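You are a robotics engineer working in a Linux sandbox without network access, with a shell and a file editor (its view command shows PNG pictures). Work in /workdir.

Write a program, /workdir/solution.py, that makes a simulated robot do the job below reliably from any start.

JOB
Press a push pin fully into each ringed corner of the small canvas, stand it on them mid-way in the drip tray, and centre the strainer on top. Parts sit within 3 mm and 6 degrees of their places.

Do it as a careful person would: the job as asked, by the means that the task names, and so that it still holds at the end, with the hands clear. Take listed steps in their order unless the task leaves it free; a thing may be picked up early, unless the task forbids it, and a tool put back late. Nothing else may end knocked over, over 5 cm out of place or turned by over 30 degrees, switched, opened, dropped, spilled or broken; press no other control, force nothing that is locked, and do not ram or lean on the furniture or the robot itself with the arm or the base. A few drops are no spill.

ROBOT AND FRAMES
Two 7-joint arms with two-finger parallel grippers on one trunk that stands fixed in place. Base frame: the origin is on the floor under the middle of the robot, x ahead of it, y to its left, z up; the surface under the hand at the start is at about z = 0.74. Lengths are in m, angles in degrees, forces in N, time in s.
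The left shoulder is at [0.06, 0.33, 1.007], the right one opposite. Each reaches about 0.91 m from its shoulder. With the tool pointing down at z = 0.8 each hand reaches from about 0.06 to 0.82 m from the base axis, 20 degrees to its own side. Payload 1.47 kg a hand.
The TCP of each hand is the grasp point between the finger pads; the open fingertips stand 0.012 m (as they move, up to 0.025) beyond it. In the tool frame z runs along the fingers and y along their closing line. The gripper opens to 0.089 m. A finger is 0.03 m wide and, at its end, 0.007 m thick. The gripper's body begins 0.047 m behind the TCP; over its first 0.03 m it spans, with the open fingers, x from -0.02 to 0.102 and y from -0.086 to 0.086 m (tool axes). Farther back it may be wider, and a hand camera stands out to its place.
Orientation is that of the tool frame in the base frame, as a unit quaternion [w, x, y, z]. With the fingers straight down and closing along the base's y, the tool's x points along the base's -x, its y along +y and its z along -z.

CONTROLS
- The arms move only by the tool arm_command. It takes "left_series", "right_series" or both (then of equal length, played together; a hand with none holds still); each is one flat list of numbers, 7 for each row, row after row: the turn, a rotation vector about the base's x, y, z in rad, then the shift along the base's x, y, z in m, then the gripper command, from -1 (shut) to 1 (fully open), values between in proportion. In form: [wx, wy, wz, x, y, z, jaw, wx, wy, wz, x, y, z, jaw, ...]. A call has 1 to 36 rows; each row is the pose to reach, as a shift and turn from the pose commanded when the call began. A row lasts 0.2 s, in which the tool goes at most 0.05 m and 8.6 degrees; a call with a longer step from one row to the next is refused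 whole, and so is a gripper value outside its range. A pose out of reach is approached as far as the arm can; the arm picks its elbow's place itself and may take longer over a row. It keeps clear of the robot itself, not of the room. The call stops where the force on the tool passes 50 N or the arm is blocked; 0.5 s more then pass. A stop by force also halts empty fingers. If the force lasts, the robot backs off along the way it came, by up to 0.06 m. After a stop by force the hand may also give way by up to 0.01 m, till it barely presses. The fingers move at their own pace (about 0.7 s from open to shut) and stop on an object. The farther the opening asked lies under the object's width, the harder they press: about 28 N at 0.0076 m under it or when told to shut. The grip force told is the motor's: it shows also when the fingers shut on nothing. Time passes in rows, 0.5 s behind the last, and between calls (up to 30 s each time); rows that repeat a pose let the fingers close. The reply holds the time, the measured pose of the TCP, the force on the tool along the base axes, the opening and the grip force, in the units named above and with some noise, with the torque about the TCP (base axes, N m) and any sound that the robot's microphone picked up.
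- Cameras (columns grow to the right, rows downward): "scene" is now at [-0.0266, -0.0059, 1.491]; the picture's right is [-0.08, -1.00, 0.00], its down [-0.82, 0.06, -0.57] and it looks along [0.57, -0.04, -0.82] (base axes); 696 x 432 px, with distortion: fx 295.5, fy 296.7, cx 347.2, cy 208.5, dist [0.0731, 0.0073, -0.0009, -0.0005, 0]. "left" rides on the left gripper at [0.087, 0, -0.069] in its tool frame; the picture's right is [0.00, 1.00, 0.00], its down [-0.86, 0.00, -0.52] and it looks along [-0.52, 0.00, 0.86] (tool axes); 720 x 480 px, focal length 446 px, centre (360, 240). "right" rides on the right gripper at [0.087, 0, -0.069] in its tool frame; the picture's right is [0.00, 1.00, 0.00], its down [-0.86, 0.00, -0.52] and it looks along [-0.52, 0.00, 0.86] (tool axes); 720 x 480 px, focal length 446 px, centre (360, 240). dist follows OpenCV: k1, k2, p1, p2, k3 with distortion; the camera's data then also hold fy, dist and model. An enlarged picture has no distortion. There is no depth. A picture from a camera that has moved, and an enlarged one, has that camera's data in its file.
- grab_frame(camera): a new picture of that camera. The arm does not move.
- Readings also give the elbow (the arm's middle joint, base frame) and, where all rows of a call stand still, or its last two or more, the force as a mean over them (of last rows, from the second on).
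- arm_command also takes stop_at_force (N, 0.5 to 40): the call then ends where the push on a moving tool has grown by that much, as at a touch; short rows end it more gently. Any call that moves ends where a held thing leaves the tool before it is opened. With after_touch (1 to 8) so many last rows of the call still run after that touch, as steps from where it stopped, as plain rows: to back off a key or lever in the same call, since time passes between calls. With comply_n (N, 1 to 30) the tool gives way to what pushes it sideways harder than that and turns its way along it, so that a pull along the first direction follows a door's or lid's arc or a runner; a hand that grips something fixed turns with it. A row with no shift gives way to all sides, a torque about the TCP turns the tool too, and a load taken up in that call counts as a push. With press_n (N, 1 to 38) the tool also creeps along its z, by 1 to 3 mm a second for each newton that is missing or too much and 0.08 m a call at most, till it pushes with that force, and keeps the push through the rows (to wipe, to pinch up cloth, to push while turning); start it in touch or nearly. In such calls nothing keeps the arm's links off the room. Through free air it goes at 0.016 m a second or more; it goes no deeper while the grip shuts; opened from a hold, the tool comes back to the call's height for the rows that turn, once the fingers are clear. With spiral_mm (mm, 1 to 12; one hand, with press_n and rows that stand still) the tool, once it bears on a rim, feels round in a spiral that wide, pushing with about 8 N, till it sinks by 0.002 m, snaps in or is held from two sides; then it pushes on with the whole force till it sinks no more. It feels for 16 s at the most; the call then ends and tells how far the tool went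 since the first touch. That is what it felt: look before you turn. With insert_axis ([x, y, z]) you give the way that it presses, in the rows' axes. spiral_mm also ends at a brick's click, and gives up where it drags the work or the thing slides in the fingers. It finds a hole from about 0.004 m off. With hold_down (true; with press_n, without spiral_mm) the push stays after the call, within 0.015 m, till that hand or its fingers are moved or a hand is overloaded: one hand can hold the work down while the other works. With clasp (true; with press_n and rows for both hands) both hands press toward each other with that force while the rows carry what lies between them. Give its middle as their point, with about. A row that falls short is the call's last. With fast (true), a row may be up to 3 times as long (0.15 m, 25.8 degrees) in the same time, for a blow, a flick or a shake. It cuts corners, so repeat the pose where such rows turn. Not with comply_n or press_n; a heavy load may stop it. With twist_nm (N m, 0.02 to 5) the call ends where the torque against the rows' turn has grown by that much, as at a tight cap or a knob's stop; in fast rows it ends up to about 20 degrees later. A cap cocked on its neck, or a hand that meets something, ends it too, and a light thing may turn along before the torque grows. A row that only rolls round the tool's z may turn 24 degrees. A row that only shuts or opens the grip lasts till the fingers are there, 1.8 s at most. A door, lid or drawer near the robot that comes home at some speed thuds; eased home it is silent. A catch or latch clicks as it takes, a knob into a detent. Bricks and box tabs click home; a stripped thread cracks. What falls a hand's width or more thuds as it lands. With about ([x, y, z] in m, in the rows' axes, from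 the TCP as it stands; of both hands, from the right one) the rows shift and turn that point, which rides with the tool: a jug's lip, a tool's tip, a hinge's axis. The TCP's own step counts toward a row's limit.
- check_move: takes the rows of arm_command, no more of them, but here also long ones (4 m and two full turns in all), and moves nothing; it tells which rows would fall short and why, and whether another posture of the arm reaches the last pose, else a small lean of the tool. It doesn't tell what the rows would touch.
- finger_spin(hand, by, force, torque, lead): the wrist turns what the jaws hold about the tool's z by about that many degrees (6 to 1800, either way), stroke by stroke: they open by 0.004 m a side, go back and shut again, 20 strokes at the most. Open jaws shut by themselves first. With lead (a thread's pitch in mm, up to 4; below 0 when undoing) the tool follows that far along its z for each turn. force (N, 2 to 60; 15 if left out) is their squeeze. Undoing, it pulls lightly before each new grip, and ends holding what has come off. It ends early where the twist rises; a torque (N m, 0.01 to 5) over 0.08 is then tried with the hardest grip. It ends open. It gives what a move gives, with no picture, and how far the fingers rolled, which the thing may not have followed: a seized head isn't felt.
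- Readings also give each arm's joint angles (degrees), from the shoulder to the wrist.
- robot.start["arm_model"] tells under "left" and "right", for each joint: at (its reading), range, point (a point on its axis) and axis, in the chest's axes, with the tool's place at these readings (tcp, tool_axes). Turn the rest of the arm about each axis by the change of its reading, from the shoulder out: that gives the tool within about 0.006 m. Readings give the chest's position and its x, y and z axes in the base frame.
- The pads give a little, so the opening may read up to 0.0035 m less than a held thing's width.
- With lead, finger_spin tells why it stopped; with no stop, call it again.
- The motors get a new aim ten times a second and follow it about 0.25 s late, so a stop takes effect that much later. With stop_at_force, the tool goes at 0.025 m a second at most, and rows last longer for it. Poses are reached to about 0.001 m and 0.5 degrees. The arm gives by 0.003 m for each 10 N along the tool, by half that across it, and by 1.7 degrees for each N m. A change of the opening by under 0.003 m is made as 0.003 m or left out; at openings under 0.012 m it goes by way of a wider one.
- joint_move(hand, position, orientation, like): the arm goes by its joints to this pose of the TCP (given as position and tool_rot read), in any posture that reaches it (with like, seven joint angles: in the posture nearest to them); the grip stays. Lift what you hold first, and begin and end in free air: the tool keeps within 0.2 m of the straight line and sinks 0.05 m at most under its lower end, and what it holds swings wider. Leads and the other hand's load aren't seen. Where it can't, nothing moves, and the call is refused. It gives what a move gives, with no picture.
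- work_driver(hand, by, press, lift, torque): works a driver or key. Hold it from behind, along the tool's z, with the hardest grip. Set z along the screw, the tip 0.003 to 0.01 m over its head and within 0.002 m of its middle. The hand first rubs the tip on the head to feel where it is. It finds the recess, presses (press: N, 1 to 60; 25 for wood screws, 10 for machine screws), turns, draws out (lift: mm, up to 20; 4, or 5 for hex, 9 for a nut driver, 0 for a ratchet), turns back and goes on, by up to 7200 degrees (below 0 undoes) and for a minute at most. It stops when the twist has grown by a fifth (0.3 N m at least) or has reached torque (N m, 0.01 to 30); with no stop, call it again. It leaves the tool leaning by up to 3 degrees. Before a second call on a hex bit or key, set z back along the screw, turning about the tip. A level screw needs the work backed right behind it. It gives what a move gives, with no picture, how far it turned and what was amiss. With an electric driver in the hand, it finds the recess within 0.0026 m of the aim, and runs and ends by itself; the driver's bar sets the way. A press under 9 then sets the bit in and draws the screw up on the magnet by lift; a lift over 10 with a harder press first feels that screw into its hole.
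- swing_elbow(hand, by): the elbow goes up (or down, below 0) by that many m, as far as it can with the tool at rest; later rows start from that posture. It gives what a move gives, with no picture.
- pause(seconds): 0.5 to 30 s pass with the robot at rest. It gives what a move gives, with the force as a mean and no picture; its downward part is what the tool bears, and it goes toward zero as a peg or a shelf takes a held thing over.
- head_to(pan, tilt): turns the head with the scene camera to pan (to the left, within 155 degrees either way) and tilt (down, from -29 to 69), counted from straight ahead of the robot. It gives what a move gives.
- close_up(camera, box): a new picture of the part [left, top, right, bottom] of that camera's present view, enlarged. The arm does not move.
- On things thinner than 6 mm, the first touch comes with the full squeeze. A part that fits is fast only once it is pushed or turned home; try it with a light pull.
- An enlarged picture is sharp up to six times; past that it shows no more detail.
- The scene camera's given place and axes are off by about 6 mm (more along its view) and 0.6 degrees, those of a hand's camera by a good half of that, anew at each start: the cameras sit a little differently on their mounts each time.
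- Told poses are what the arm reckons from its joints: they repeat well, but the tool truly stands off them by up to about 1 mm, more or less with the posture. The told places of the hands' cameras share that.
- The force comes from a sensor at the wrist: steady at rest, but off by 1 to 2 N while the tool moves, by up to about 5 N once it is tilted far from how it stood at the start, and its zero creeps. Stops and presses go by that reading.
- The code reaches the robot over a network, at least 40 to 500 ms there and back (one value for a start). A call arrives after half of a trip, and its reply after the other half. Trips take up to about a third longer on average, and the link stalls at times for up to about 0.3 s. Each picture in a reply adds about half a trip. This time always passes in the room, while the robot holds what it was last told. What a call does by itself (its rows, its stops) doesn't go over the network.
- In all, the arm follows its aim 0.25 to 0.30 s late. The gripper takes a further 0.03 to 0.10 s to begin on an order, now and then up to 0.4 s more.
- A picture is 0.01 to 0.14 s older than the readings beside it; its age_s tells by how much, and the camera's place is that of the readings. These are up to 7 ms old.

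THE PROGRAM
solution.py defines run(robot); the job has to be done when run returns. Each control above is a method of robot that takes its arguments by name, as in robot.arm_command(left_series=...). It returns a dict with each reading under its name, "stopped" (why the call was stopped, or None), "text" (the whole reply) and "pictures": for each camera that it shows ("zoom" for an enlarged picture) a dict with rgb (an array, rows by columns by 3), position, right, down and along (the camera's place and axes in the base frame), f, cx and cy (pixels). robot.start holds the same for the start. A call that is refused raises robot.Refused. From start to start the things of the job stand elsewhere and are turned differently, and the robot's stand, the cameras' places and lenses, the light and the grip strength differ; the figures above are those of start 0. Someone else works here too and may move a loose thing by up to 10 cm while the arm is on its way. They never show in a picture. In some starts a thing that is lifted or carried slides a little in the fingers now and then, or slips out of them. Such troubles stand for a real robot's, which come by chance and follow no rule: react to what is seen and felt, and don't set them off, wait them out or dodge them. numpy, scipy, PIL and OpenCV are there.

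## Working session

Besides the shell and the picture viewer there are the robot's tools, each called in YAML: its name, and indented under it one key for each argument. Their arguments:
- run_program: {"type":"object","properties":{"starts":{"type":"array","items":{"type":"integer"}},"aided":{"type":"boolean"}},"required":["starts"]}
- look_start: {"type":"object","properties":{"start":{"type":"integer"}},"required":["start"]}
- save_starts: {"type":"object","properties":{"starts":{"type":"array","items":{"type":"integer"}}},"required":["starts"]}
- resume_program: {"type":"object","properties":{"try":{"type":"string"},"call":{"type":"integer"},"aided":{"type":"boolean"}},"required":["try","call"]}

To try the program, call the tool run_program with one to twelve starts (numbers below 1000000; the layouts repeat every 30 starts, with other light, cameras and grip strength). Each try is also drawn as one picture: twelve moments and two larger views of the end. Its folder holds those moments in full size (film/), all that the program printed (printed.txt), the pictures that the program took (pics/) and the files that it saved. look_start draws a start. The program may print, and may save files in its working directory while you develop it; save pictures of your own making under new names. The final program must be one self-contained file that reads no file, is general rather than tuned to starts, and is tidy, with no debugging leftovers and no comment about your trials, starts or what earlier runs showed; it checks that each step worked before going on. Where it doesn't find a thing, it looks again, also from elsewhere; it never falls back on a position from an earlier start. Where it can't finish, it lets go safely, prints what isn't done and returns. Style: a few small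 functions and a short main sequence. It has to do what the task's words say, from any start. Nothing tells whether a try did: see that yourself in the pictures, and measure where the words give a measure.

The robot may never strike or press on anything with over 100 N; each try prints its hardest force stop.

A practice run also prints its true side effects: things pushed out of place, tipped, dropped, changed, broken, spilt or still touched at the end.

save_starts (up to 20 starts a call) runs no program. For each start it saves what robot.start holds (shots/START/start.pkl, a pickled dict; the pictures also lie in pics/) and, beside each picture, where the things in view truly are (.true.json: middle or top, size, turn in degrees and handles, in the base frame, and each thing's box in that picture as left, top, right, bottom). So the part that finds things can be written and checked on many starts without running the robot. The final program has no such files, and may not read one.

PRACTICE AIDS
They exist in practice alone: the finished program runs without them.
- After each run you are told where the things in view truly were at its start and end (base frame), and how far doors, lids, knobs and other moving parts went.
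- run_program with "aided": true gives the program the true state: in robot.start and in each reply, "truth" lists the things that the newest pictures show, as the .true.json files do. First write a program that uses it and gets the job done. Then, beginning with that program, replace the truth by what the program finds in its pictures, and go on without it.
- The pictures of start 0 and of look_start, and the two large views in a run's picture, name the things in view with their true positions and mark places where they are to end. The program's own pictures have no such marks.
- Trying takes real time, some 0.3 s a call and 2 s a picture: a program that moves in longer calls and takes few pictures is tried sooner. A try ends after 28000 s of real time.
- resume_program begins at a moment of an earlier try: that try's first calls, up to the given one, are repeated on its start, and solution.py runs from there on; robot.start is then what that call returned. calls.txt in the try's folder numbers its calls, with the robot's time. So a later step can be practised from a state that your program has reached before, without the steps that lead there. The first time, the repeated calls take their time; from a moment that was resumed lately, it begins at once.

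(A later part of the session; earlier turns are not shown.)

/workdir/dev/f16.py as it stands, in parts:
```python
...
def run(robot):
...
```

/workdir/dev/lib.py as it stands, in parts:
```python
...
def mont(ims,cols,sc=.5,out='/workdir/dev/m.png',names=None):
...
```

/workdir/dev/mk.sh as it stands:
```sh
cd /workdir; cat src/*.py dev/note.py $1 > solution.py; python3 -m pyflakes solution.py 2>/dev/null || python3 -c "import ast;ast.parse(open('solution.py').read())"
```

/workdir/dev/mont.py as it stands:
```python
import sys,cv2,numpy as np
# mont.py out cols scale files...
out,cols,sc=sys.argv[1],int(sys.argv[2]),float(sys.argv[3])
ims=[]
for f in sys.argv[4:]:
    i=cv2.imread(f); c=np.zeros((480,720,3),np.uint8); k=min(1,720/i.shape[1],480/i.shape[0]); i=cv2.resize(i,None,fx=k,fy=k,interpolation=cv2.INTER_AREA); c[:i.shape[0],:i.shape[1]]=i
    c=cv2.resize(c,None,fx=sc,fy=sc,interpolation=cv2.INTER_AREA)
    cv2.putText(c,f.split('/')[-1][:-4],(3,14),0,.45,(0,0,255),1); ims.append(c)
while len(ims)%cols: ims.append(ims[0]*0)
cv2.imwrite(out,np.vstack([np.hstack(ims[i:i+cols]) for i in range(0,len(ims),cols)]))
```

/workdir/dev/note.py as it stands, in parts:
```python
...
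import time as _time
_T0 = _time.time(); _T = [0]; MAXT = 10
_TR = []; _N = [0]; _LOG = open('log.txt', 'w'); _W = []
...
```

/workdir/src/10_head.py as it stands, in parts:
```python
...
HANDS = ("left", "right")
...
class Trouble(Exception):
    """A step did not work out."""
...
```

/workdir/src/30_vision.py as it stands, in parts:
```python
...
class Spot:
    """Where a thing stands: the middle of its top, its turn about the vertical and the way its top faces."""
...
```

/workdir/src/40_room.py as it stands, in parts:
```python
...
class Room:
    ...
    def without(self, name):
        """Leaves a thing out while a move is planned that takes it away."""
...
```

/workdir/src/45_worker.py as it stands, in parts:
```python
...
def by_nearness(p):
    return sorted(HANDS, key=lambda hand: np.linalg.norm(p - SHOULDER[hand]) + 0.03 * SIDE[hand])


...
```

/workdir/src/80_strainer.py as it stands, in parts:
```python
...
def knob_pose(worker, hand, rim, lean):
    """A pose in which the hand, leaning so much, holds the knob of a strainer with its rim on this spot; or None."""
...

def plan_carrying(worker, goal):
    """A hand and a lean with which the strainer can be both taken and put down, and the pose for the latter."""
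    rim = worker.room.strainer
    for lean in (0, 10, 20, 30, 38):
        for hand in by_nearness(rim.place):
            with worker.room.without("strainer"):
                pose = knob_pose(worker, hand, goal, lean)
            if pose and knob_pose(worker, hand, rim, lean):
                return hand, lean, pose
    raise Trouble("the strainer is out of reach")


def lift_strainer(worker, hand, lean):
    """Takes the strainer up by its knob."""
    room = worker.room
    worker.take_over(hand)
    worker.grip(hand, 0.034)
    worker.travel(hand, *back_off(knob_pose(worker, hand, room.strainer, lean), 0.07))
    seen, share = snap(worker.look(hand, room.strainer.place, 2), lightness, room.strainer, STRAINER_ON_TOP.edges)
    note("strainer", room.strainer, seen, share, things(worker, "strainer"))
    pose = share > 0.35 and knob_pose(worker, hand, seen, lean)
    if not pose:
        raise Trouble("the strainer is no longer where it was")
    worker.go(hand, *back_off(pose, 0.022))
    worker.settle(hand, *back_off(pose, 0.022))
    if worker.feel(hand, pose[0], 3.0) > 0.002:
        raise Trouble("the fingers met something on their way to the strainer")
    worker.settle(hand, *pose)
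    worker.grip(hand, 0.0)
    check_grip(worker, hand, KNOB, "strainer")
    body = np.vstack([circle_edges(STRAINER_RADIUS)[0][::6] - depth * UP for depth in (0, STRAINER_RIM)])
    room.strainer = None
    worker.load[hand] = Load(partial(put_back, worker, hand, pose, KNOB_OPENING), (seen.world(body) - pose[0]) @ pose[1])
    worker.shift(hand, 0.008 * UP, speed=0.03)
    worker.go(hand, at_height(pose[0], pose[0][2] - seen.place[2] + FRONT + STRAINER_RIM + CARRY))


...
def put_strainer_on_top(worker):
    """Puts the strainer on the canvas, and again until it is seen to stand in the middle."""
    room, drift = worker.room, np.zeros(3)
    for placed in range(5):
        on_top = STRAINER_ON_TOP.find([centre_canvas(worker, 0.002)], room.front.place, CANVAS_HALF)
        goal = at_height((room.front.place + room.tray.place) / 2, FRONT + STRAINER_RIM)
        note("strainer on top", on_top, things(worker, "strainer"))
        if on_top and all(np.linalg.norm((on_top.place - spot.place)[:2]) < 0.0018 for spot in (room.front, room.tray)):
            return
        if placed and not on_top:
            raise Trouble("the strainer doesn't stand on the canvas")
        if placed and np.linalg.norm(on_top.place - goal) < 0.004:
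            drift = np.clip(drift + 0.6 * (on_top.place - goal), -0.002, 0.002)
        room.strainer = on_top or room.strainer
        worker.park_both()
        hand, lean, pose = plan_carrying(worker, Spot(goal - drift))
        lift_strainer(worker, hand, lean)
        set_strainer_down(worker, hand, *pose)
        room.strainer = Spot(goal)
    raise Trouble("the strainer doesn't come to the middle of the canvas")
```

```bash
cd /workdir && python3 - <<'E'
p='src/80_strainer.py'; s=open(p).read()
old=s[s.index("def plan_carrying"):s.index("def lift_strainer")]
new='''def plan_carrying(worker, goals):
    """A hand and a lean with which the strainer can be both taken and put on that hand's goal, and the pose there."""
    rim = worker.room.strainer
    for lean in (0, 10, 20, 30, 38):
        for hand in by_nearness(rim.place):
            with worker.room.without("strainer"):
                pose = knob_pose(worker, hand, Spot(goals[hand]), lean)
            if pose and knob_pose(worker, hand, rim, lean):
                return hand, lean, pose
    raise Trouble("the strainer is out of reach")


'''
s=s.replace(old,new)
s=s.replace("""    room, drift = worker.room, np.zeros(3)
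    for placed in range(5):""","""    room, hand, drift = worker.room, None, dict.fromkeys(HANDS, np.zeros(3))
    for _ in range(6):""")
s=s.replace("""        if placed and not on_top:""","""        if hand and not on_top:""")
s=s.replace("""        if placed and np.linalg.norm(on_top.place - goal) < 0.004:
            drift = np.clip(drift + 0.6 * (on_top.place - goal), -0.002, 0.002)""","""        if hand and np.linalg.norm(on_top.place - goal) < 0.004:
            drift[hand] = np.clip(drift[hand] + 0.6 * (on_top.place - goal), -0.002, 0.002)""")
s=s.replace("plan_carrying(worker, Spot(goal - drift))","plan_carrying(worker, {each: goal - drift[each] for each in HANDS})")
open(p,'w').write(s)
E
sed -i 's/MAXT = 10$/MAXT = 14/' dev/note.py; grep -n MAXT dev/note.py; sh dev/mk.sh
```

```text
6:_T0 = _time.time(); _T = [0]; MAXT = 14
48:    if _T[0] > MAXT: raise SystemExit('too many troubles')
```

run_program:
  starts: [30,31,32,33,34,35,36,37,38,39,40,41]
  aided: false

```text
start 30: the program ran to its end; ended at 994 s after 646 calls; force stops 0; side effects: push pin on the floor; picture: runs/045_start30/film.png
truly, at the start (base frame, m): small white canvas middle [0.416, 0.024, 0.748], turned -154.0 degrees; pouring strainer middle [0.657, -0.296, 0.757], turned 119.0 degrees; large push pin middle [0.692, 0.063, 0.751], turned 120.0 degrees; large push pin middle [0.614, -0.099, 0.751], turned -146.0 degrees; large push pin middle [0.635, 0.179, 0.747], turned 140.0 degrees; large push pin middle [0.513, 0.114, 0.747], turned -121.0 degrees; cork block middle [0.553, 0.15, 0.75], turned -45.0 degrees
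truly, at the end (base frame, m): small white canvas middle [0.418, 0.024, 0.748], turned -154.0 degrees; pouring strainer middle [0.657, -0.296, 0.757], turned 119.0 degrees; large push pin middle [0.173, -0.236, 0.007], turned -137.0 degrees; large push pin middle [0.335, 0.052, 0.763], turned -96.0 degrees; large push pin middle [0.446, 0.107, 0.763], turned -11.0 degrees; large push pin middle [0.51, 0.026, 0.747], turned 3.0 degrees; cork block middle [0.553, 0.15, 0.75], turned -45.0 degrees
Mishap: a pin is no longer where it was.
Mishap: the left arm was held up on its way (stopped (left hand): the held thing left the tool; the commanded pose is now the measured one).
Mishap: the right arm was held up on its way (stopped (right hand): the held thing left the tool; the commanded pose is now the measured one).
Mishap: the fingers don't fit round a pin.
Mishap: the fingers don't fit round a pin.
Mishap: the fingers don't fit round a pin.
Mishap: the fingers don't fit round a pin.
Mishap: the fingers don't fit round a pin.
Mishap: the fingers don't fit round a pin.
Mishap: the fingers don't fit round a pin.
Mishap: the fingers don't fit round a pin.
Mishap: the fingers don't fit round a pin.
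Mishap: the fingers don't fit round a pin.
Mishap: the fingers don't fit round a pin.
Not done: 2 of the pins, the canvas and the strainer.

start 31: the program ran to its end; ended at 639 s after 403 calls; force stops 0; side effects: none; picture: runs/045_start31/film.png
truly, at the start (base frame, m): small white canvas middle [0.366, 0.038, 0.748], turned -179.0 degrees; pouring strainer middle [0.698, 0.002, 0.757], turned -7.0 degrees; large push pin middle [0.588, 0.166, 0.751], turned 134.0 degrees; large push pin middle [0.523, 0.005, 0.747], turned 30.0 degrees; large push pin middle [0.556, 0.107, 0.751], turned -173.0 degrees; large push pin middle [0.501, 0.026, 0.747], turned 148.0 degrees; canvas leaflet middle [0.518, 0.456, 0.873], turned -2.0 degrees; cork block middle [0.385, 0.197, 0.75], turned 0.0 degrees; drip tray middle [0.605, 0.152, 0.747], turned 0.0 degrees
truly, at the end (base frame, m): small white canvas middle [0.606, 0.151, 0.773], turned 0.0 degrees; pouring strainer middle [0.605, 0.151, 0.799], turned 6.0 degrees; canvas leaflet middle [0.518, 0.456, 0.873], turned -2.0 degrees; cork block middle [0.385, 0.197, 0.75], turned 0.0 degrees

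start 32: the program ran to its end; ended at 841 s after 534 calls; force stops 0; side effects: none; picture: runs/045_start32/film.png
truly, at the start (base frame, m): small white canvas middle [0.476, -0.091, 0.748], turned -15.0 degrees; pouring strainer middle [0.778, -0.115, 0.757], turned -131.0 degrees; large push pin middle [0.632, 0.011, 0.751], turned 116.0 degrees; large push pin middle [0.589, 0.067, 0.747], turned 163.0 degrees; large push pin middle [0.579, 0.115, 0.747], turned -31.0 degrees; large push pin middle [0.685, -0.041, 0.751], turned 98.0 degrees; cork block middle [0.485, 0.097, 0.75], turned 0.0 degrees; canvas leaflet middle [0.636, 0.345, 0.873], turned -11.0 degrees; drip tray middle [0.705, 0.052, 0.747], turned 0.0 degrees
truly, at the end (base frame, m): small white canvas middle [0.707, 0.053, 0.773], turned 91.0 degrees; pouring strainer middle [0.706, 0.051, 0.798], turned -117.0 degrees; large push pin middle [0.769, -0.009, 0.759], turned -87.0 degrees; large push pin middle [0.644, 0.114, 0.759], turned -88.0 degrees; large push pin middle [0.645, -0.01, 0.758], turned 125.0 degrees; large push pin middle [0.768, 0.115, 0.758], turned 169.0 degrees; canvas leaflet middle [0.636, 0.345, 0.873], turned -11.0 degrees; cork block middle [0.485, 0.097, 0.75], turned 0.0 degrees
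Mishap: the fingers don't fit round a pin.

start 33: the program ran to its end; ended at 531 s after 351 calls; force stops 0; side effects: none; picture: runs/045_start33/film.png
truly, at the start (base frame, m): small white canvas middle [0.378, -0.007, 0.748], turned 90.0 degrees; pouring strainer middle [0.642, -0.062, 0.757], turned -102.0 degrees; large push pin middle [0.376, 0.213, 0.747], turned 56.0 degrees; large push pin middle [0.463, 0.205, 0.747], turned -29.0 degrees; large push pin middle [0.556, 0.056, 0.751], turned -89.0 degrees; large push pin middle [0.568, -0.088, 0.747], turned 123.0 degrees; canvas leaflet middle [0.556, 0.369, 0.873], turned -5.0 degrees; cork block middle [0.385, 0.147, 0.75], turned 0.0 degrees; drip tray middle [0.605, 0.102, 0.747], turned 0.0 degrees
truly, at the end (base frame, m): small white canvas middle [0.604, 0.102, 0.773], turned 0.0 degrees; pouring strainer middle [0.604, 0.102, 0.799], turned -88.0 degrees; canvas leaflet middle [0.556, 0.369, 0.873], turned -5.0 degrees; cork block middle [0.385, 0.147, 0.75], turned 0.0 degrees

start 34: the program ran to its end; ended at 667 s after 494 calls; force stops 0; side effects: none; picture: runs/045_start34/film.png
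truly, at the start (base frame, m): small white canvas middle [0.409, 0.011, 0.748], turned 142.0 degrees; pouring strainer middle [0.536, -0.13, 0.757], turned 174.0 degrees; large push pin middle [0.649, 0.023, 0.751], turned 61.0 degrees; large push pin middle [0.65, -0.132, 0.751], turned 4.0 degrees; large push pin middle [0.481, 0.075, 0.747], turned 14.0 degrees; large push pin middle [0.584, 0.241, 0.747], turned 63.0 degrees; cork block middle [0.553, 0.15, 0.75], turned -45.0 degrees; drip tray middle [0.677, -0.038, 0.747], turned -45.0 degrees; canvas leaflet middle [0.808, 0.231, 0.873], turned -49.0 degrees
truly, at the end (base frame, m): small white canvas middle [0.677, -0.036, 0.773], turned -135.0 degrees; pouring strainer middle [0.678, -0.035, 0.799], turned 177.0 degrees; large push pin middle [0.589, -0.036, 0.759], turned -169.0 degrees; large push pin middle [0.764, -0.035, 0.759], turned 98.0 degrees; large push pin middle [0.677, 0.052, 0.758], turned 29.0 degrees; large push pin middle [0.677, -0.123, 0.758], turned -169.0 degrees; cork block middle [0.553, 0.15, 0.75], turned -45.0 degrees

start 35: the program ran to its end; ended at 579 s after 342 calls; force stops 0; side effects: none; picture: runs/045_start35/film.png
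truly, at the start (base frame, m): small white canvas middle [0.415, 0.0, 0.748], turned -105.0 degrees; pouring strainer middle [0.707, -0.073, 0.757], turned 9.0 degrees; large push pin middle [0.628, 0.128, 0.751], turned -176.0 degrees; large push pin middle [0.584, 0.127, 0.751], turned -166.0 degrees; large push pin middle [0.516, -0.109, 0.747], turned 178.0 degrees; large push pin middle [0.568, -0.135, 0.747], turned -47.0 degrees; canvas leaflet middle [0.575, 0.361, 0.873], turned -5.0 degrees; cork block middle [0.435, 0.147, 0.75], turned 0.0 degrees; drip tray middle [0.655, 0.102, 0.747], turned 0.0 degrees
truly, at the end (base frame, m): small white canvas middle [0.655, 0.102, 0.773], turned -179.0 degrees; pouring strainer middle [0.655, 0.103, 0.799], turned 24.0 degrees; canvas leaflet middle [0.575, 0.361, 0.873], turned -5.0 degrees; cork block middle [0.435, 0.147, 0.75], turned 0.0 degrees

start 36: the program ran to its end; ended at 589 s after 396 calls; force stops 0; side effects: none; picture: runs/045_start36/film.png
truly, at the start (base frame, m): small white canvas middle [0.433, -0.04, 0.748], turned -123.0 degrees; pouring strainer middle [0.573, -0.274, 0.757], turned -107.0 degrees; large push pin middle [0.652, 0.083, 0.747], turned -152.0 degrees; large push pin middle [0.465, 0.113, 0.747], turned 97.0 degrees; large push pin middle [0.633, -0.061, 0.751], turned -76.0 degrees; large push pin middle [0.588, -0.132, 0.751], turned -49.0 degrees; cork block middle [0.553, 0.079, 0.75], turned -45.0 degrees; drip tray middle [0.677, -0.108, 0.747], turned -45.0 degrees
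truly, at the end (base frame, m): small white canvas middle [0.676, -0.109, 0.773], turned -135.0 degrees; pouring strainer middle [0.676, -0.108, 0.799], turned -94.0 degrees; large push pin middle [0.763, -0.11, 0.759], turned 105.0 degrees; large push pin middle [0.588, -0.108, 0.758], turned -47.0 degrees; large push pin middle [0.675, -0.196, 0.759], turned -170.0 degrees; large push pin middle [0.676, -0.021, 0.76], turned 39.0 degrees
Mishap: a pin is no longer where it was.

start 37: the program ran to its end; ended at 624 s after 424 calls; force stops 0; side effects: none; picture: runs/045_start37/film.png
truly, at the start (base frame, m): small white canvas middle [0.477, -0.026, 0.748], turned 2.0 degrees; pouring strainer middle [0.644, -0.068, 0.757], turned -174.0 degrees; large push pin middle [0.561, 0.032, 0.747], turned -43.0 degrees; large push pin middle [0.661, 0.138, 0.751], turned 108.0 degrees; large push pin middle [0.667, -0.14, 0.747], turned 100.0 degrees; large push pin middle [0.673, 0.07, 0.751], turned 109.0 degrees; cork block middle [0.485, 0.147, 0.75], turned 0.0 degrees; canvas leaflet middle [0.602, 0.408, 0.873], turned 5.0 degrees; drip tray middle [0.705, 0.102, 0.747], turned 0.0 degrees
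truly, at the end (base frame, m): small white canvas middle [0.705, 0.101, 0.773], turned -180.0 degrees; pouring strainer middle [0.704, 0.101, 0.798], turned -159.0 degrees; large push pin middle [0.643, 0.039, 0.759], turned 28.0 degrees; canvas leaflet middle [0.602, 0.408, 0.873], turned 5.0 degrees; cork block middle [0.485, 0.147, 0.75], turned 0.0 degrees
Mishap: the fingers don't fit round a pin.

start 38: the program ran to its end; ended at 561 s after 402 calls; force stops 0; side effects: none; picture: runs/045_start38/film.png
truly, at the start (base frame, m): small white canvas middle [0.363, -0.077, 0.748], turned -94.0 degrees; pouring strainer middle [0.695, -0.128, 0.757], turned 60.0 degrees; large push pin middle [0.449, -0.013, 0.754], turned 98.0 degrees; large push pin middle [0.476, 0.143, 0.747], turned -161.0 degrees; large push pin middle [0.571, -0.174, 0.747], turned -17.0 degrees; large push pin middle [0.586, 0.033, 0.751], turned -44.0 degrees; cork block middle [0.385, 0.097, 0.75], turned 0.0 degrees; canvas leaflet middle [0.547, 0.35, 0.873], turned -7.0 degrees; drip tray middle [0.605, 0.052, 0.747], turned 0.0 degrees
truly, at the end (base frame, m): small white canvas middle [0.605, 0.052, 0.773], turned 179.0 degrees; pouring strainer middle [0.606, 0.052, 0.798], turned 77.0 degrees; large push pin middle [0.668, 0.112, 0.759], turned -153.0 degrees; large push pin middle [0.544, 0.115, 0.759], turned -66.0 degrees; large push pin middle [0.666, -0.011, 0.759], turned -165.0 degrees; large push pin middle [0.542, -0.009, 0.758], turned -73.0 degrees; canvas leaflet middle [0.547, 0.35, 0.873], turned -7.0 degrees; cork block middle [0.385, 0.097, 0.75], turned 0.0 degrees

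start 39: the program ran to its end; ended at 572 s after 395 calls; force stops 0; side effects: none; picture: runs/045_start39/film.png
truly, at the start (base frame, m): small white canvas middle [0.502, -0.023, 0.748], turned 3.0 degrees; pouring strainer middle [0.738, -0.057, 0.757], turned 166.0 degrees; large push pin middle [0.624, 0.134, 0.751], turned 25.0 degrees; large push pin middle [0.691, 0.147, 0.751], turned 90.0 degrees; large push pin middle [0.624, -0.044, 0.747], turned 16.0 degrees; large push pin middle [0.666, 0.044, 0.751], turned -127.0 degrees; cork block middle [0.485, 0.147, 0.75], turned 0.0 degrees; canvas leaflet middle [0.617, 0.364, 0.873], turned -3.0 degrees; drip tray middle [0.705, 0.102, 0.747], turned 0.0 degrees
truly, at the end (base frame, m): small white canvas middle [0.705, 0.103, 0.773], turned 90.0 degrees; pouring strainer middle [0.704, 0.102, 0.798], turned 179.0 degrees; canvas leaflet middle [0.617, 0.364, 0.873], turned -3.0 degrees; cork block middle [0.485, 0.147, 0.75], turned 0.0 degrees

start 40: the program ran to its end; ended at 726 s after 496 calls; force stops 0; side effects: none; picture: runs/045_start40/film.png
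truly, at the start (base frame, m): small white canvas middle [0.386, -0.087, 0.748], turned 108.0 degrees; pouring strainer middle [0.685, -0.153, 0.757], turned -138.0 degrees; large push pin middle [0.553, 0.078, 0.751], turned 83.0 degrees; large push pin middle [0.467, 0.037, 0.747], turned -70.0 degrees; large push pin middle [0.649, -0.068, 0.747], turned -117.0 degrees; large push pin middle [0.562, -0.073, 0.747], turned 122.0 degrees; canvas leaflet middle [0.547, 0.32, 0.873], turned 1.0 degrees; cork block middle [0.385, 0.097, 0.75], turned 0.0 degrees; drip tray middle [0.605, 0.052, 0.747], turned 0.0 degrees
truly, at the end (base frame, m): small white canvas middle [0.606, 0.054, 0.773], turned 89.0 degrees; pouring strainer middle [0.607, 0.055, 0.799], turned -118.0 degrees; large push pin middle [0.546, 0.117, 0.759], turned -148.0 degrees; large push pin middle [0.669, 0.114, 0.759], turned -154.0 degrees; large push pin middle [0.542, -0.007, 0.759], turned -178.0 degrees; large push pin middle [0.667, -0.01, 0.76], turned -48.0 degrees; canvas leaflet middle [0.547, 0.32, 0.873], turned 1.0 degrees; cork block middle [0.385, 0.097, 0.75], turned 0.0 degrees

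start 41: the program ran to its end; ended at 520 s after 393 calls; force stops 0; side effects: none; picture: runs/045_start41/film.png
truly, at the start (base frame, m): small white canvas middle [0.312, 0.023, 0.748], turned 96.0 degrees; pouring strainer middle [0.656, -0.066, 0.757], turned 155.0 degrees; large push pin middle [0.427, 0.042, 0.747], turned 179.0 degrees; large push pin middle [0.463, -0.042, 0.747], turned 176.0 degrees; large push pin middle [0.421, -0.134, 0.747], turned -115.0 degrees; large push pin middle [0.304, 0.247, 0.747], turned -102.0 degrees; canvas leaflet middle [0.491, 0.376, 0.873], turned 2.0 degrees; drip tray middle [0.555, 0.102, 0.747], turned 0.0 degrees; cork block middle [0.335, 0.147, 0.75], turned 0.0 degrees; long divider middle [0.805, 0.121, 0.775], turned 0.0 degrees; short divider middle [0.805, 0.089, 0.775], turned 0.0 degrees; medium divider middle [0.805, 0.057, 0.775], turned 0.0 degrees; slotted block middle [0.805, 0.057, 0.751], turned 0.0 degrees; short divider middle [0.805, 0.025, 0.775], turned 0.0 degrees; medium divider middle [0.805, -0.007, 0.775], turned 0.0 degrees
truly, at the end (base frame, m): small white canvas middle [0.552, 0.103, 0.773], turned 1.0 degrees; pouring strainer middle [0.554, 0.104, 0.799], turned 173.0 degrees; canvas leaflet middle [0.491, 0.376, 0.873], turned 2.0 degrees; cork block middle [0.335, 0.147, 0.75], turned 0.0 degrees
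```

```bash
cd /workdir; grep -v -E "press|\] top " runs/045_start30/log.txt | cut -c1-210 | head -44; for s in 32 34 40 41; do grep -E "standing|on top" runs/045_start$s/log.txt | sed -n '1p;$p' | cut -c1-150;  grep -E "standing" runs/045_start$s/log.txt | tail -1; done
```

```text
[12 17s r25] survey Spot([416.   21.3],25.9) None None Spot([676.3 -35.2],45.2) Spot([ 656.9 -297. ],0.0) Spot([553.7 151.2],135.3) Spot([790.2 146.2],-47.6) 4
[31 57s r65] checkpoint ready
[40 69s r90] survey Spot([415.   24.2],25.8) None None Spot([675.4 -36.7],45.2) Spot([ 656.1 -295.5],0.0) Spot([553.1 150.1],135.0) Spot([790.3 144.2],-47.6) 4
[40 69s r91] loose [[0.636, 0.183, 0.75], [0.676, -0.102, 0.75], [0.507, 0.118, 0.75], [0.694, 0.066, 0.75], [0.61, -0.095, 0.75]]
[44 80s r100] grasp left collar 15.8 Pin([631.  175.7 747.5],[-0.62 -0.78  0.03]) 0
[64 106s r128] held left Pin([-7.3  0.  17.5],[ 1.   -0.01  0.  ]) 0.58
[74 121s r143] held right Pin([-0.8 -0.7 35.1],[0.01 0.01 1.  ]) 0.67
[114 170s r178] refresh Spot([675.4 -36.7],45.2) Spot([416.1  25.2],25.7) Spot([551.5 149.6],135.6) [] [] []
[116 173s r181] grasp left body 11.9 Pin([517.3 112.1 747.5],[ 0.87 -0.49  0.03]) 0
[121 178s r184] TROUBLE a pin is no longer where it was
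[144 209s r212] survey Spot([415.3  25. ],25.5) None None Spot([674.8 -36.1],45.0) Spot([ 656.  -295.9],0.0) Spot([553.2 150.8],135.2) Spot([792.3 142.3],-47.6) 7
[144 209s r213] loose [[0.457, 0.154, 0.75], [0.694, 0.067, 0.75], [0.61, -0.095, 0.75], [0.677, -0.102, 0.75]]
[147 217s r218] refresh Spot([674.8 -36.1],45.0) Spot([416.6  25.5],25.6) Spot([556.6 144.2],135.0) [] [] []
[149 220s r224] grasp left body 10.0 Pin([465.5 145.8 747.5],[ 0.66 -0.75  0.03]) 0
[159 233s r232] STOP stopped (left hand): the held thing left the tool; the commanded pose is now the measured one
[159 233s r232] TROUBLE the left arm was held up on its way (stopped (left hand): the held thing left the tool; the commanded pose is now the measured one)
[180 262s r260] survey Spot([415.9  25.6],25.5) None None Spot([675.2 -36.1],45.2) Spot([ 656.6 -295.7],0.0) Spot([553.5 150.8],135.3) Spot([792.5 142.4],-47.7) 7
[180 262s r261] loose [[0.695, 0.067, 0.75], [0.61, -0.095, 0.75], [0.507, 0.031, 0.75], [0.677, -0.102, 0.75]]
[184 273s r267] refresh Spot([675.7 -36.9],45.0) Spot([415.9  25.6],25.5) Spot([553.5 150.8],135.3) [] [] []
[187 278s r274] grasp left collar 15.8 Pin([685.9  61.5 751.5],[-0.86 -0.51  0.03]) 0
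[206 309s r296] held left Pin([-6.5  0.1 17.4],[ 1.    0.03 -0.01]) 0.58
[213 323s r306] STOP stopped (right hand): the held thing left the tool; the commanded pose is now the measured one
[213 323s r306] TROUBLE the right arm was held up on its way (stopped (right hand): the held thing left the tool; the commanded pose is now the measured one)
[214 324s r307] heard: thud, thud, thud
[234 353s r339] survey Spot([415.3  25. ],25.5) None None Spot([675.7 -36.4],45.1) Spot([ 655.8 -295.7],0.0) Spot([555.2 147.8],135.0) Spot([790.4 144.3],-47.7) 7
[234 353s r340] loose [[0.508, 0.031, 0.75], [0.61, -0.095, 0.75], [0.677, -0.102, 0.75]]
[238 364s r347] refresh Spot([675.7 -36.4],45.1) Spot([415.1  25.6],25.5) Spot([555.2 147.8],135.0) [] [] []
[240 367s r352] TROUBLE the fingers don't fit round a pin
[259 393s r380] survey Spot([415.1  25.2],25.5) None None Spot([674.9 -36.5],45.0) Spot([ 655.8 -295.8],0.0) Spot([553.  150.6],135.2) Spot([792.3 142.3],-47.6) 7
[259 393s r381] loose [[0.609, -0.094, 0.75], [0.677, -0.102, 0.75], [0.507, 0.031, 0.75]]
[263 404s r387] refresh Spot([675.8 -37.3],44.9) Spot([415.1  25.2],25.5) Spot([553.  150.6],135.2) [] [] []
[265 407s r392] grasp right body 6.8 Pin([ 616.2 -103.2  751.5],[ 0.57 -0.82  0.03]) 0
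[285 430s r408] grasp right collar 15.8 Pin([615.9 -45.4 751.5],[ 0.39 -0.92  0.03]) 0
[305 453s r428] held right Pin([-7.2 -0.3 17.3],[ 1.   -0.03 -0.  ]) 0.55
[315 469s r442] held left Pin([ 0.6  0.1 37.3],[-0. -0.  1.]) 0.6
[351 510s r477] refresh Spot([675.4 -36.7],44.7) Spot([416.2  24.1],26.0) Spot([553.  150.6],135.2) [] [] []
[353 513s r481] TROUBLE the fingers don't fit round a pin
[374 544s r510] survey Spot([416.9  23.9],25.9) None None Spot([675.6 -36.4],45.0) Spot([ 655.9 -295.6],0.0) Spot([553.1 150.8],135.0) Spot([790.4 144.4],-47.7) 7
[374 544s r511] loose [[0.677, -0.102, 0.75], [0.509, 0.031, 0.75]]
[385 564s r524] refresh Spot([675.6 -36.4],45.0) Spot([416.3  24.2],26.0) Spot([553.1 150.8],135.0) [] [] []
[387 567s r528] TROUBLE the fingers don't fit round a pin
[406 596s r554] survey Spot([416.5  23.9],26.0) None None Spot([675.7 -36.4],45.0) Spot([ 655.6 -295.5],0.0) Spot([553.1 150.7],134.9) Spot([790.4 144.3],-47.7) 7
[406 596s r554] loose [[0.677, -0.102, 0.75], [0.509, 0.031, 0.75]]
[417 618s r568] refresh Spot([675.7 -36.4],45.0) Spot([416.3  24.1],26.0) Spot([553.1 150.7],134.9) [] [] []
[431 676s r556] standing Spot([712.3  47.3],-0.5) Spot([706.4  51.5],0.4) [] []
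[533 838s r650] strainer on top Spot([706.2  51.3],0.0) []
[533 838s r650] standing Spot([706.7  52.2],0.9) Spot([706.4  51.5],0.4) [] []
[449 603s r528] standing Spot([680.4 -37.7],45.6) Spot([677.2 -34.9],44.9) [] []
[493 664s r567] strainer on top Spot([677.5 -34. ],0.0) []
[493 664s r567] standing Spot([676.8 -34.6],45.5) Spot([677.3 -35.1],44.9) [] []
[462 674s r563] standing Spot([605.5  50. ],-1.6) Spot([605.9  54. ],-0.9) [] []
[495 722s r591] strainer on top Spot([607.   54.1],0.0) []
[495 722s r591] standing Spot([606.   53.4],-1.5) Spot([606.3  54. ],-0.9) [] []
[358 474s r440] standing Spot([549.7 103. ],0.7) Spot([552.7 103.7],0.9) [] []
[392 517s r472] strainer on top Spot([553.9 104.3],0.0) []
[392 517s r472] standing Spot([552.8 102.9],1.0) Spot([552.7 103.5],0.9) [] []
```

View /workdir/runs/045_start30/film.png

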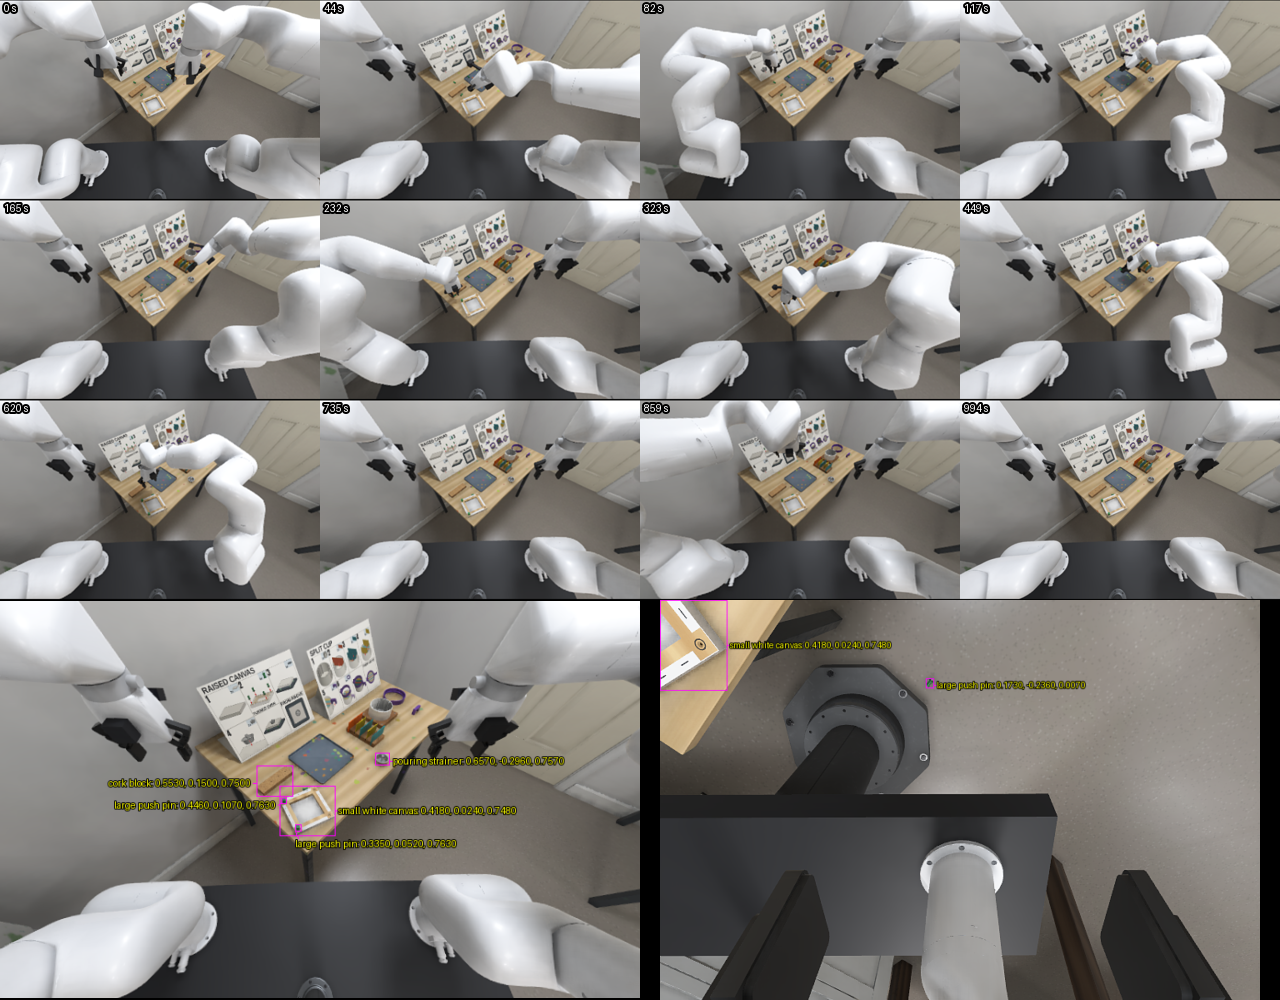

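```bash
cd /workdir && for s in 32 37; do grep -E -B4 -A3 "don't fit" runs/045_start$s/log.txt | grep -v -E "press|\] top" | cut -c1-200; grep -E "grasp" runs/045_start$s/log.txt | cut -c1-100; done; cat > dev/t44.py <<'E'
exec(open('dev/lib.py').read())
import os,sys
def pics_of(run):
    """pictures by call number"""
    calls=[l.split() for l in open(f'runs/{run}/calls.txt') if l[0].isdigit()]
    pc=[int(c[0]) for c in calls if c[3] in('close_up','grab_frame')]
    fs=sorted([f for f in glob.glob(f'runs/{run}/pics/*.png') if not os.path.basename(f).startswith('000')],key=lambda f:int(os.path.basename(f).split('_')[0]))
    return dict(zip(pc,fs))
if __name__=='__main__':
    P=pics_of(sys.argv[1]); print([(k,os.path.basename(v)) for k,v in P.items() if int(sys.argv[2])<=k<=int(sys.argv[3])])
E
python3 dev/t44.py 045_start30 234 241
```

```text
[239 375s r326] held right Pin([-0.7  0.4 37.7],[0.02 0.01 1.  ]) 0.61
[273 417s r356] refresh Spot([705.1  51.1],0.4) Spot([476.9 -91.9],75.8) Spot([485.3  96.7],-0.3) [] [] []
[275 420s r361] TROUBLE the fingers don't fit round a pin
[296 457s r391] survey Spot([481.2 -90.9],75.5) None None Spot([706.2  50. ],0.3) Spot([ 777.1 -115.7],0.0) Spot([489.1  92.4],179.0) Spot([620.3 251.5],-11.1) 7
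[296 457s r393] loose [[0.752, 0.006, 0.75], [0.69, -0.043, 0.75]]
[307 478s r405] refresh Spot([705.2  50.9],0.4) Spot([481.2 -90.9],75.5) Spot([489.1  92.4],179.0) [] [] []
[46 96s r113] grasp left collar 15.8 Pin([636.5  12.8 751.5],[0.89 0.46 0.03]) 0
[105 185s r176] grasp left body 9.4 Pin([580.  118.3 747.5],[0.5  0.86 0.03]) 0
[124 212s r196] grasp left collar 15.8 Pin([667.8  91.8 751.5],[ 0.92 -0.38  0.03]) 0
[187 301s r267] grasp left body 9.5 Pin([586.1  60.4 747.5],[-0.29 -0.96  0.03]) 0
[212 334s r290] grasp left collar 15.8 Pin([650.3  94.7 751.5],[-0.9   0.43  0.03]) 0
[309 481s r410] grasp right body 2.0 Pin([680.7 -42.7 751.5],[-0.99 -0.12  0.03]) 0
[328 511s r430] grasp left collar 15.8 Pin([654.7  17.1 751.5],[-0.48  0.88  0.03]) 0
[219 324s r292] held left Pin([-1.2  0.2 34.5],[ 0. -0.  1.]) 0.64
[250 358s r319] refresh Spot([705.  101.2],-0.3) Spot([481.5 -23.9],1.4) Spot([485.6 144.8],-0.3) [] [] []
[252 361s r325] TROUBLE the fingers don't fit round a pin
[272 395s r355] survey Spot([481.8 -25.1],1.5) None None Spot([704.3 101.5],0.3) Spot([644.5 -69.1],0.0) Spot([485.2 144.9],179.7) Spot([611.9 312.5],5.4) 7
[272 395s r356] loose [[0.569, 0.032, 0.75]]
[276 407s r362] refresh Spot([705.1 101.3],-0.3) Spot([481.6 -23.9],1.4) Spot([483.1 145.4],179.6) [] [] []
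[45 85s r104] grasp left collar 15.8 Pin([678.4  71.9 751.5],[0.95 0.32 0.03]) 0
[112 172s r168] grasp left collar 15.8 Pin([655.4 136.1 751.5],[-0.94 -0.34  0.03]) 0
[174 249s r236] grasp right collar 15.8 Pin([ 661.3 -141.2  747.5],[-0.98 -0.19  0.03]) 0
[278 410s r367] grasp left body 0.8 Pin([564.4  25.1 747.5],[-0.62 -0.78  0.03]) 1
[299 441s r385] grasp left collar 15.8 Pin([653.8 136.2 751.5],[-0.97 -0.24  0.03]) 0
[(234, '271_left.png'), (237, '275_zoom.png'), (238, '276_right.png'), (240, '278_zoom.png')]
```

```bash
cd /workdir && python3 dev/t44.py 045_start32 270 276; python3 dev/t44.py 045_start37 246 279;  python3 - <<'E'
import subprocess,sys
sys.argv=['x']; __name__='m'
exec(open('/workdir/dev/t44.py').read())
fs=[pics_of('045_start30')[k] for k in (237,238,240)]+[pics_of('045_start32')[k] for k in (272,273,275)]+[pics_of('045_start37')[k] for k in (249,250,252)]
subprocess.run(['python3','dev/mont.py','dev/m.png','3','0.65']+fs)
E
```

```text
[(272, '311_zoom.png'), (273, '312_right.png'), (275, '314_zoom.png')]
[(248, '286_zoom.png'), (249, '287_right.png'), (251, '289_zoom.png'), (255, '293_right.png'), (257, '295_right.png'), (261, '300_left.png'), (263, '302_left.png'), (266, '305_right.png'), (268, '307_right.png'), (271, '311_left.png'), (274, '314_zoom.png'), (275, '315_right.png'), (277, '317_zoom.png')]Traceback (most recent call last):
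  File "<stdin>", line 4, in <module>
KeyError: 250
```

View /workdir/dev/m.png

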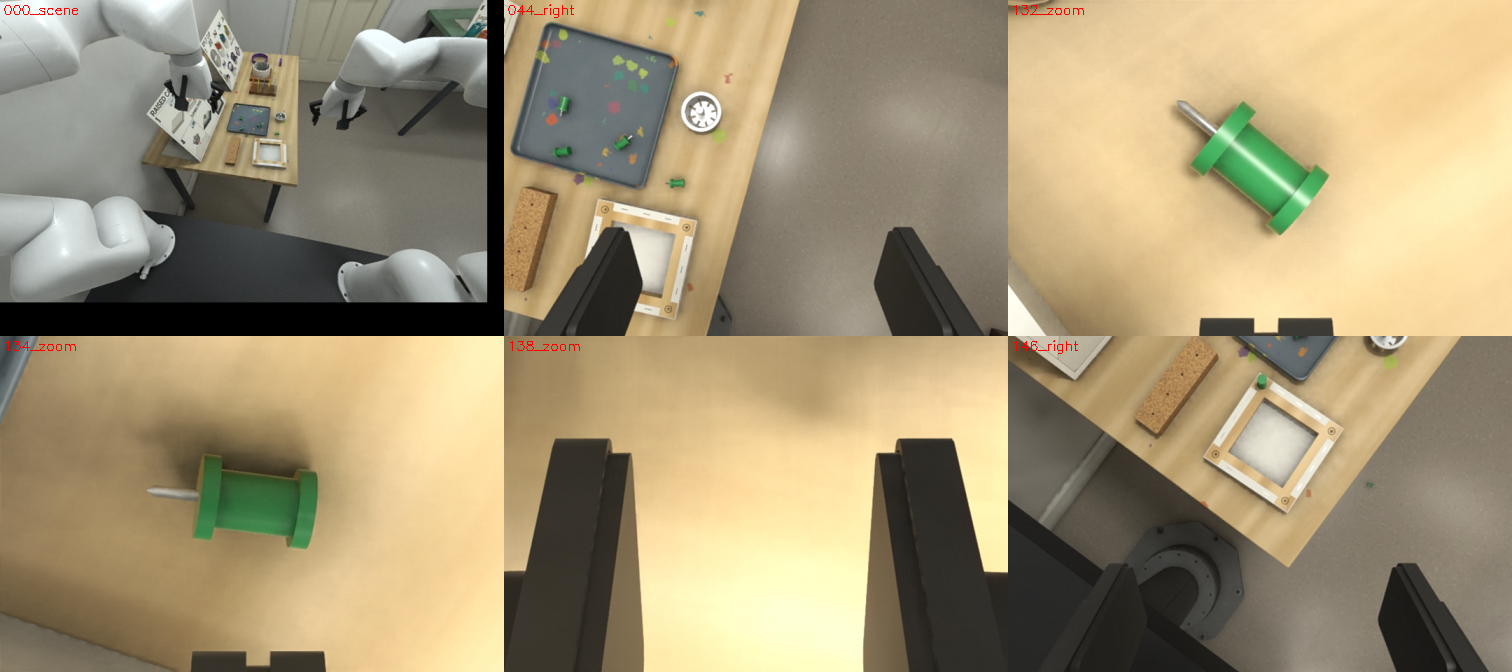

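```bash
cd /workdir && python3 - <<'E'
import subprocess,sys
sys.argv=['x']; __name__='m'
exec(open('/workdir/dev/t44.py').read())
fs=[pics_of('045_start30')[k] for k in (237,238,240)]+[pics_of('045_start32')[k] for k in (272,273,275)]+[pics_of('045_start37')[k] for k in (248,249,251)]
subprocess.run(['python3','dev/mont.py','dev/m.png','3','0.6']+fs)
E
```

```text
(no output)
```

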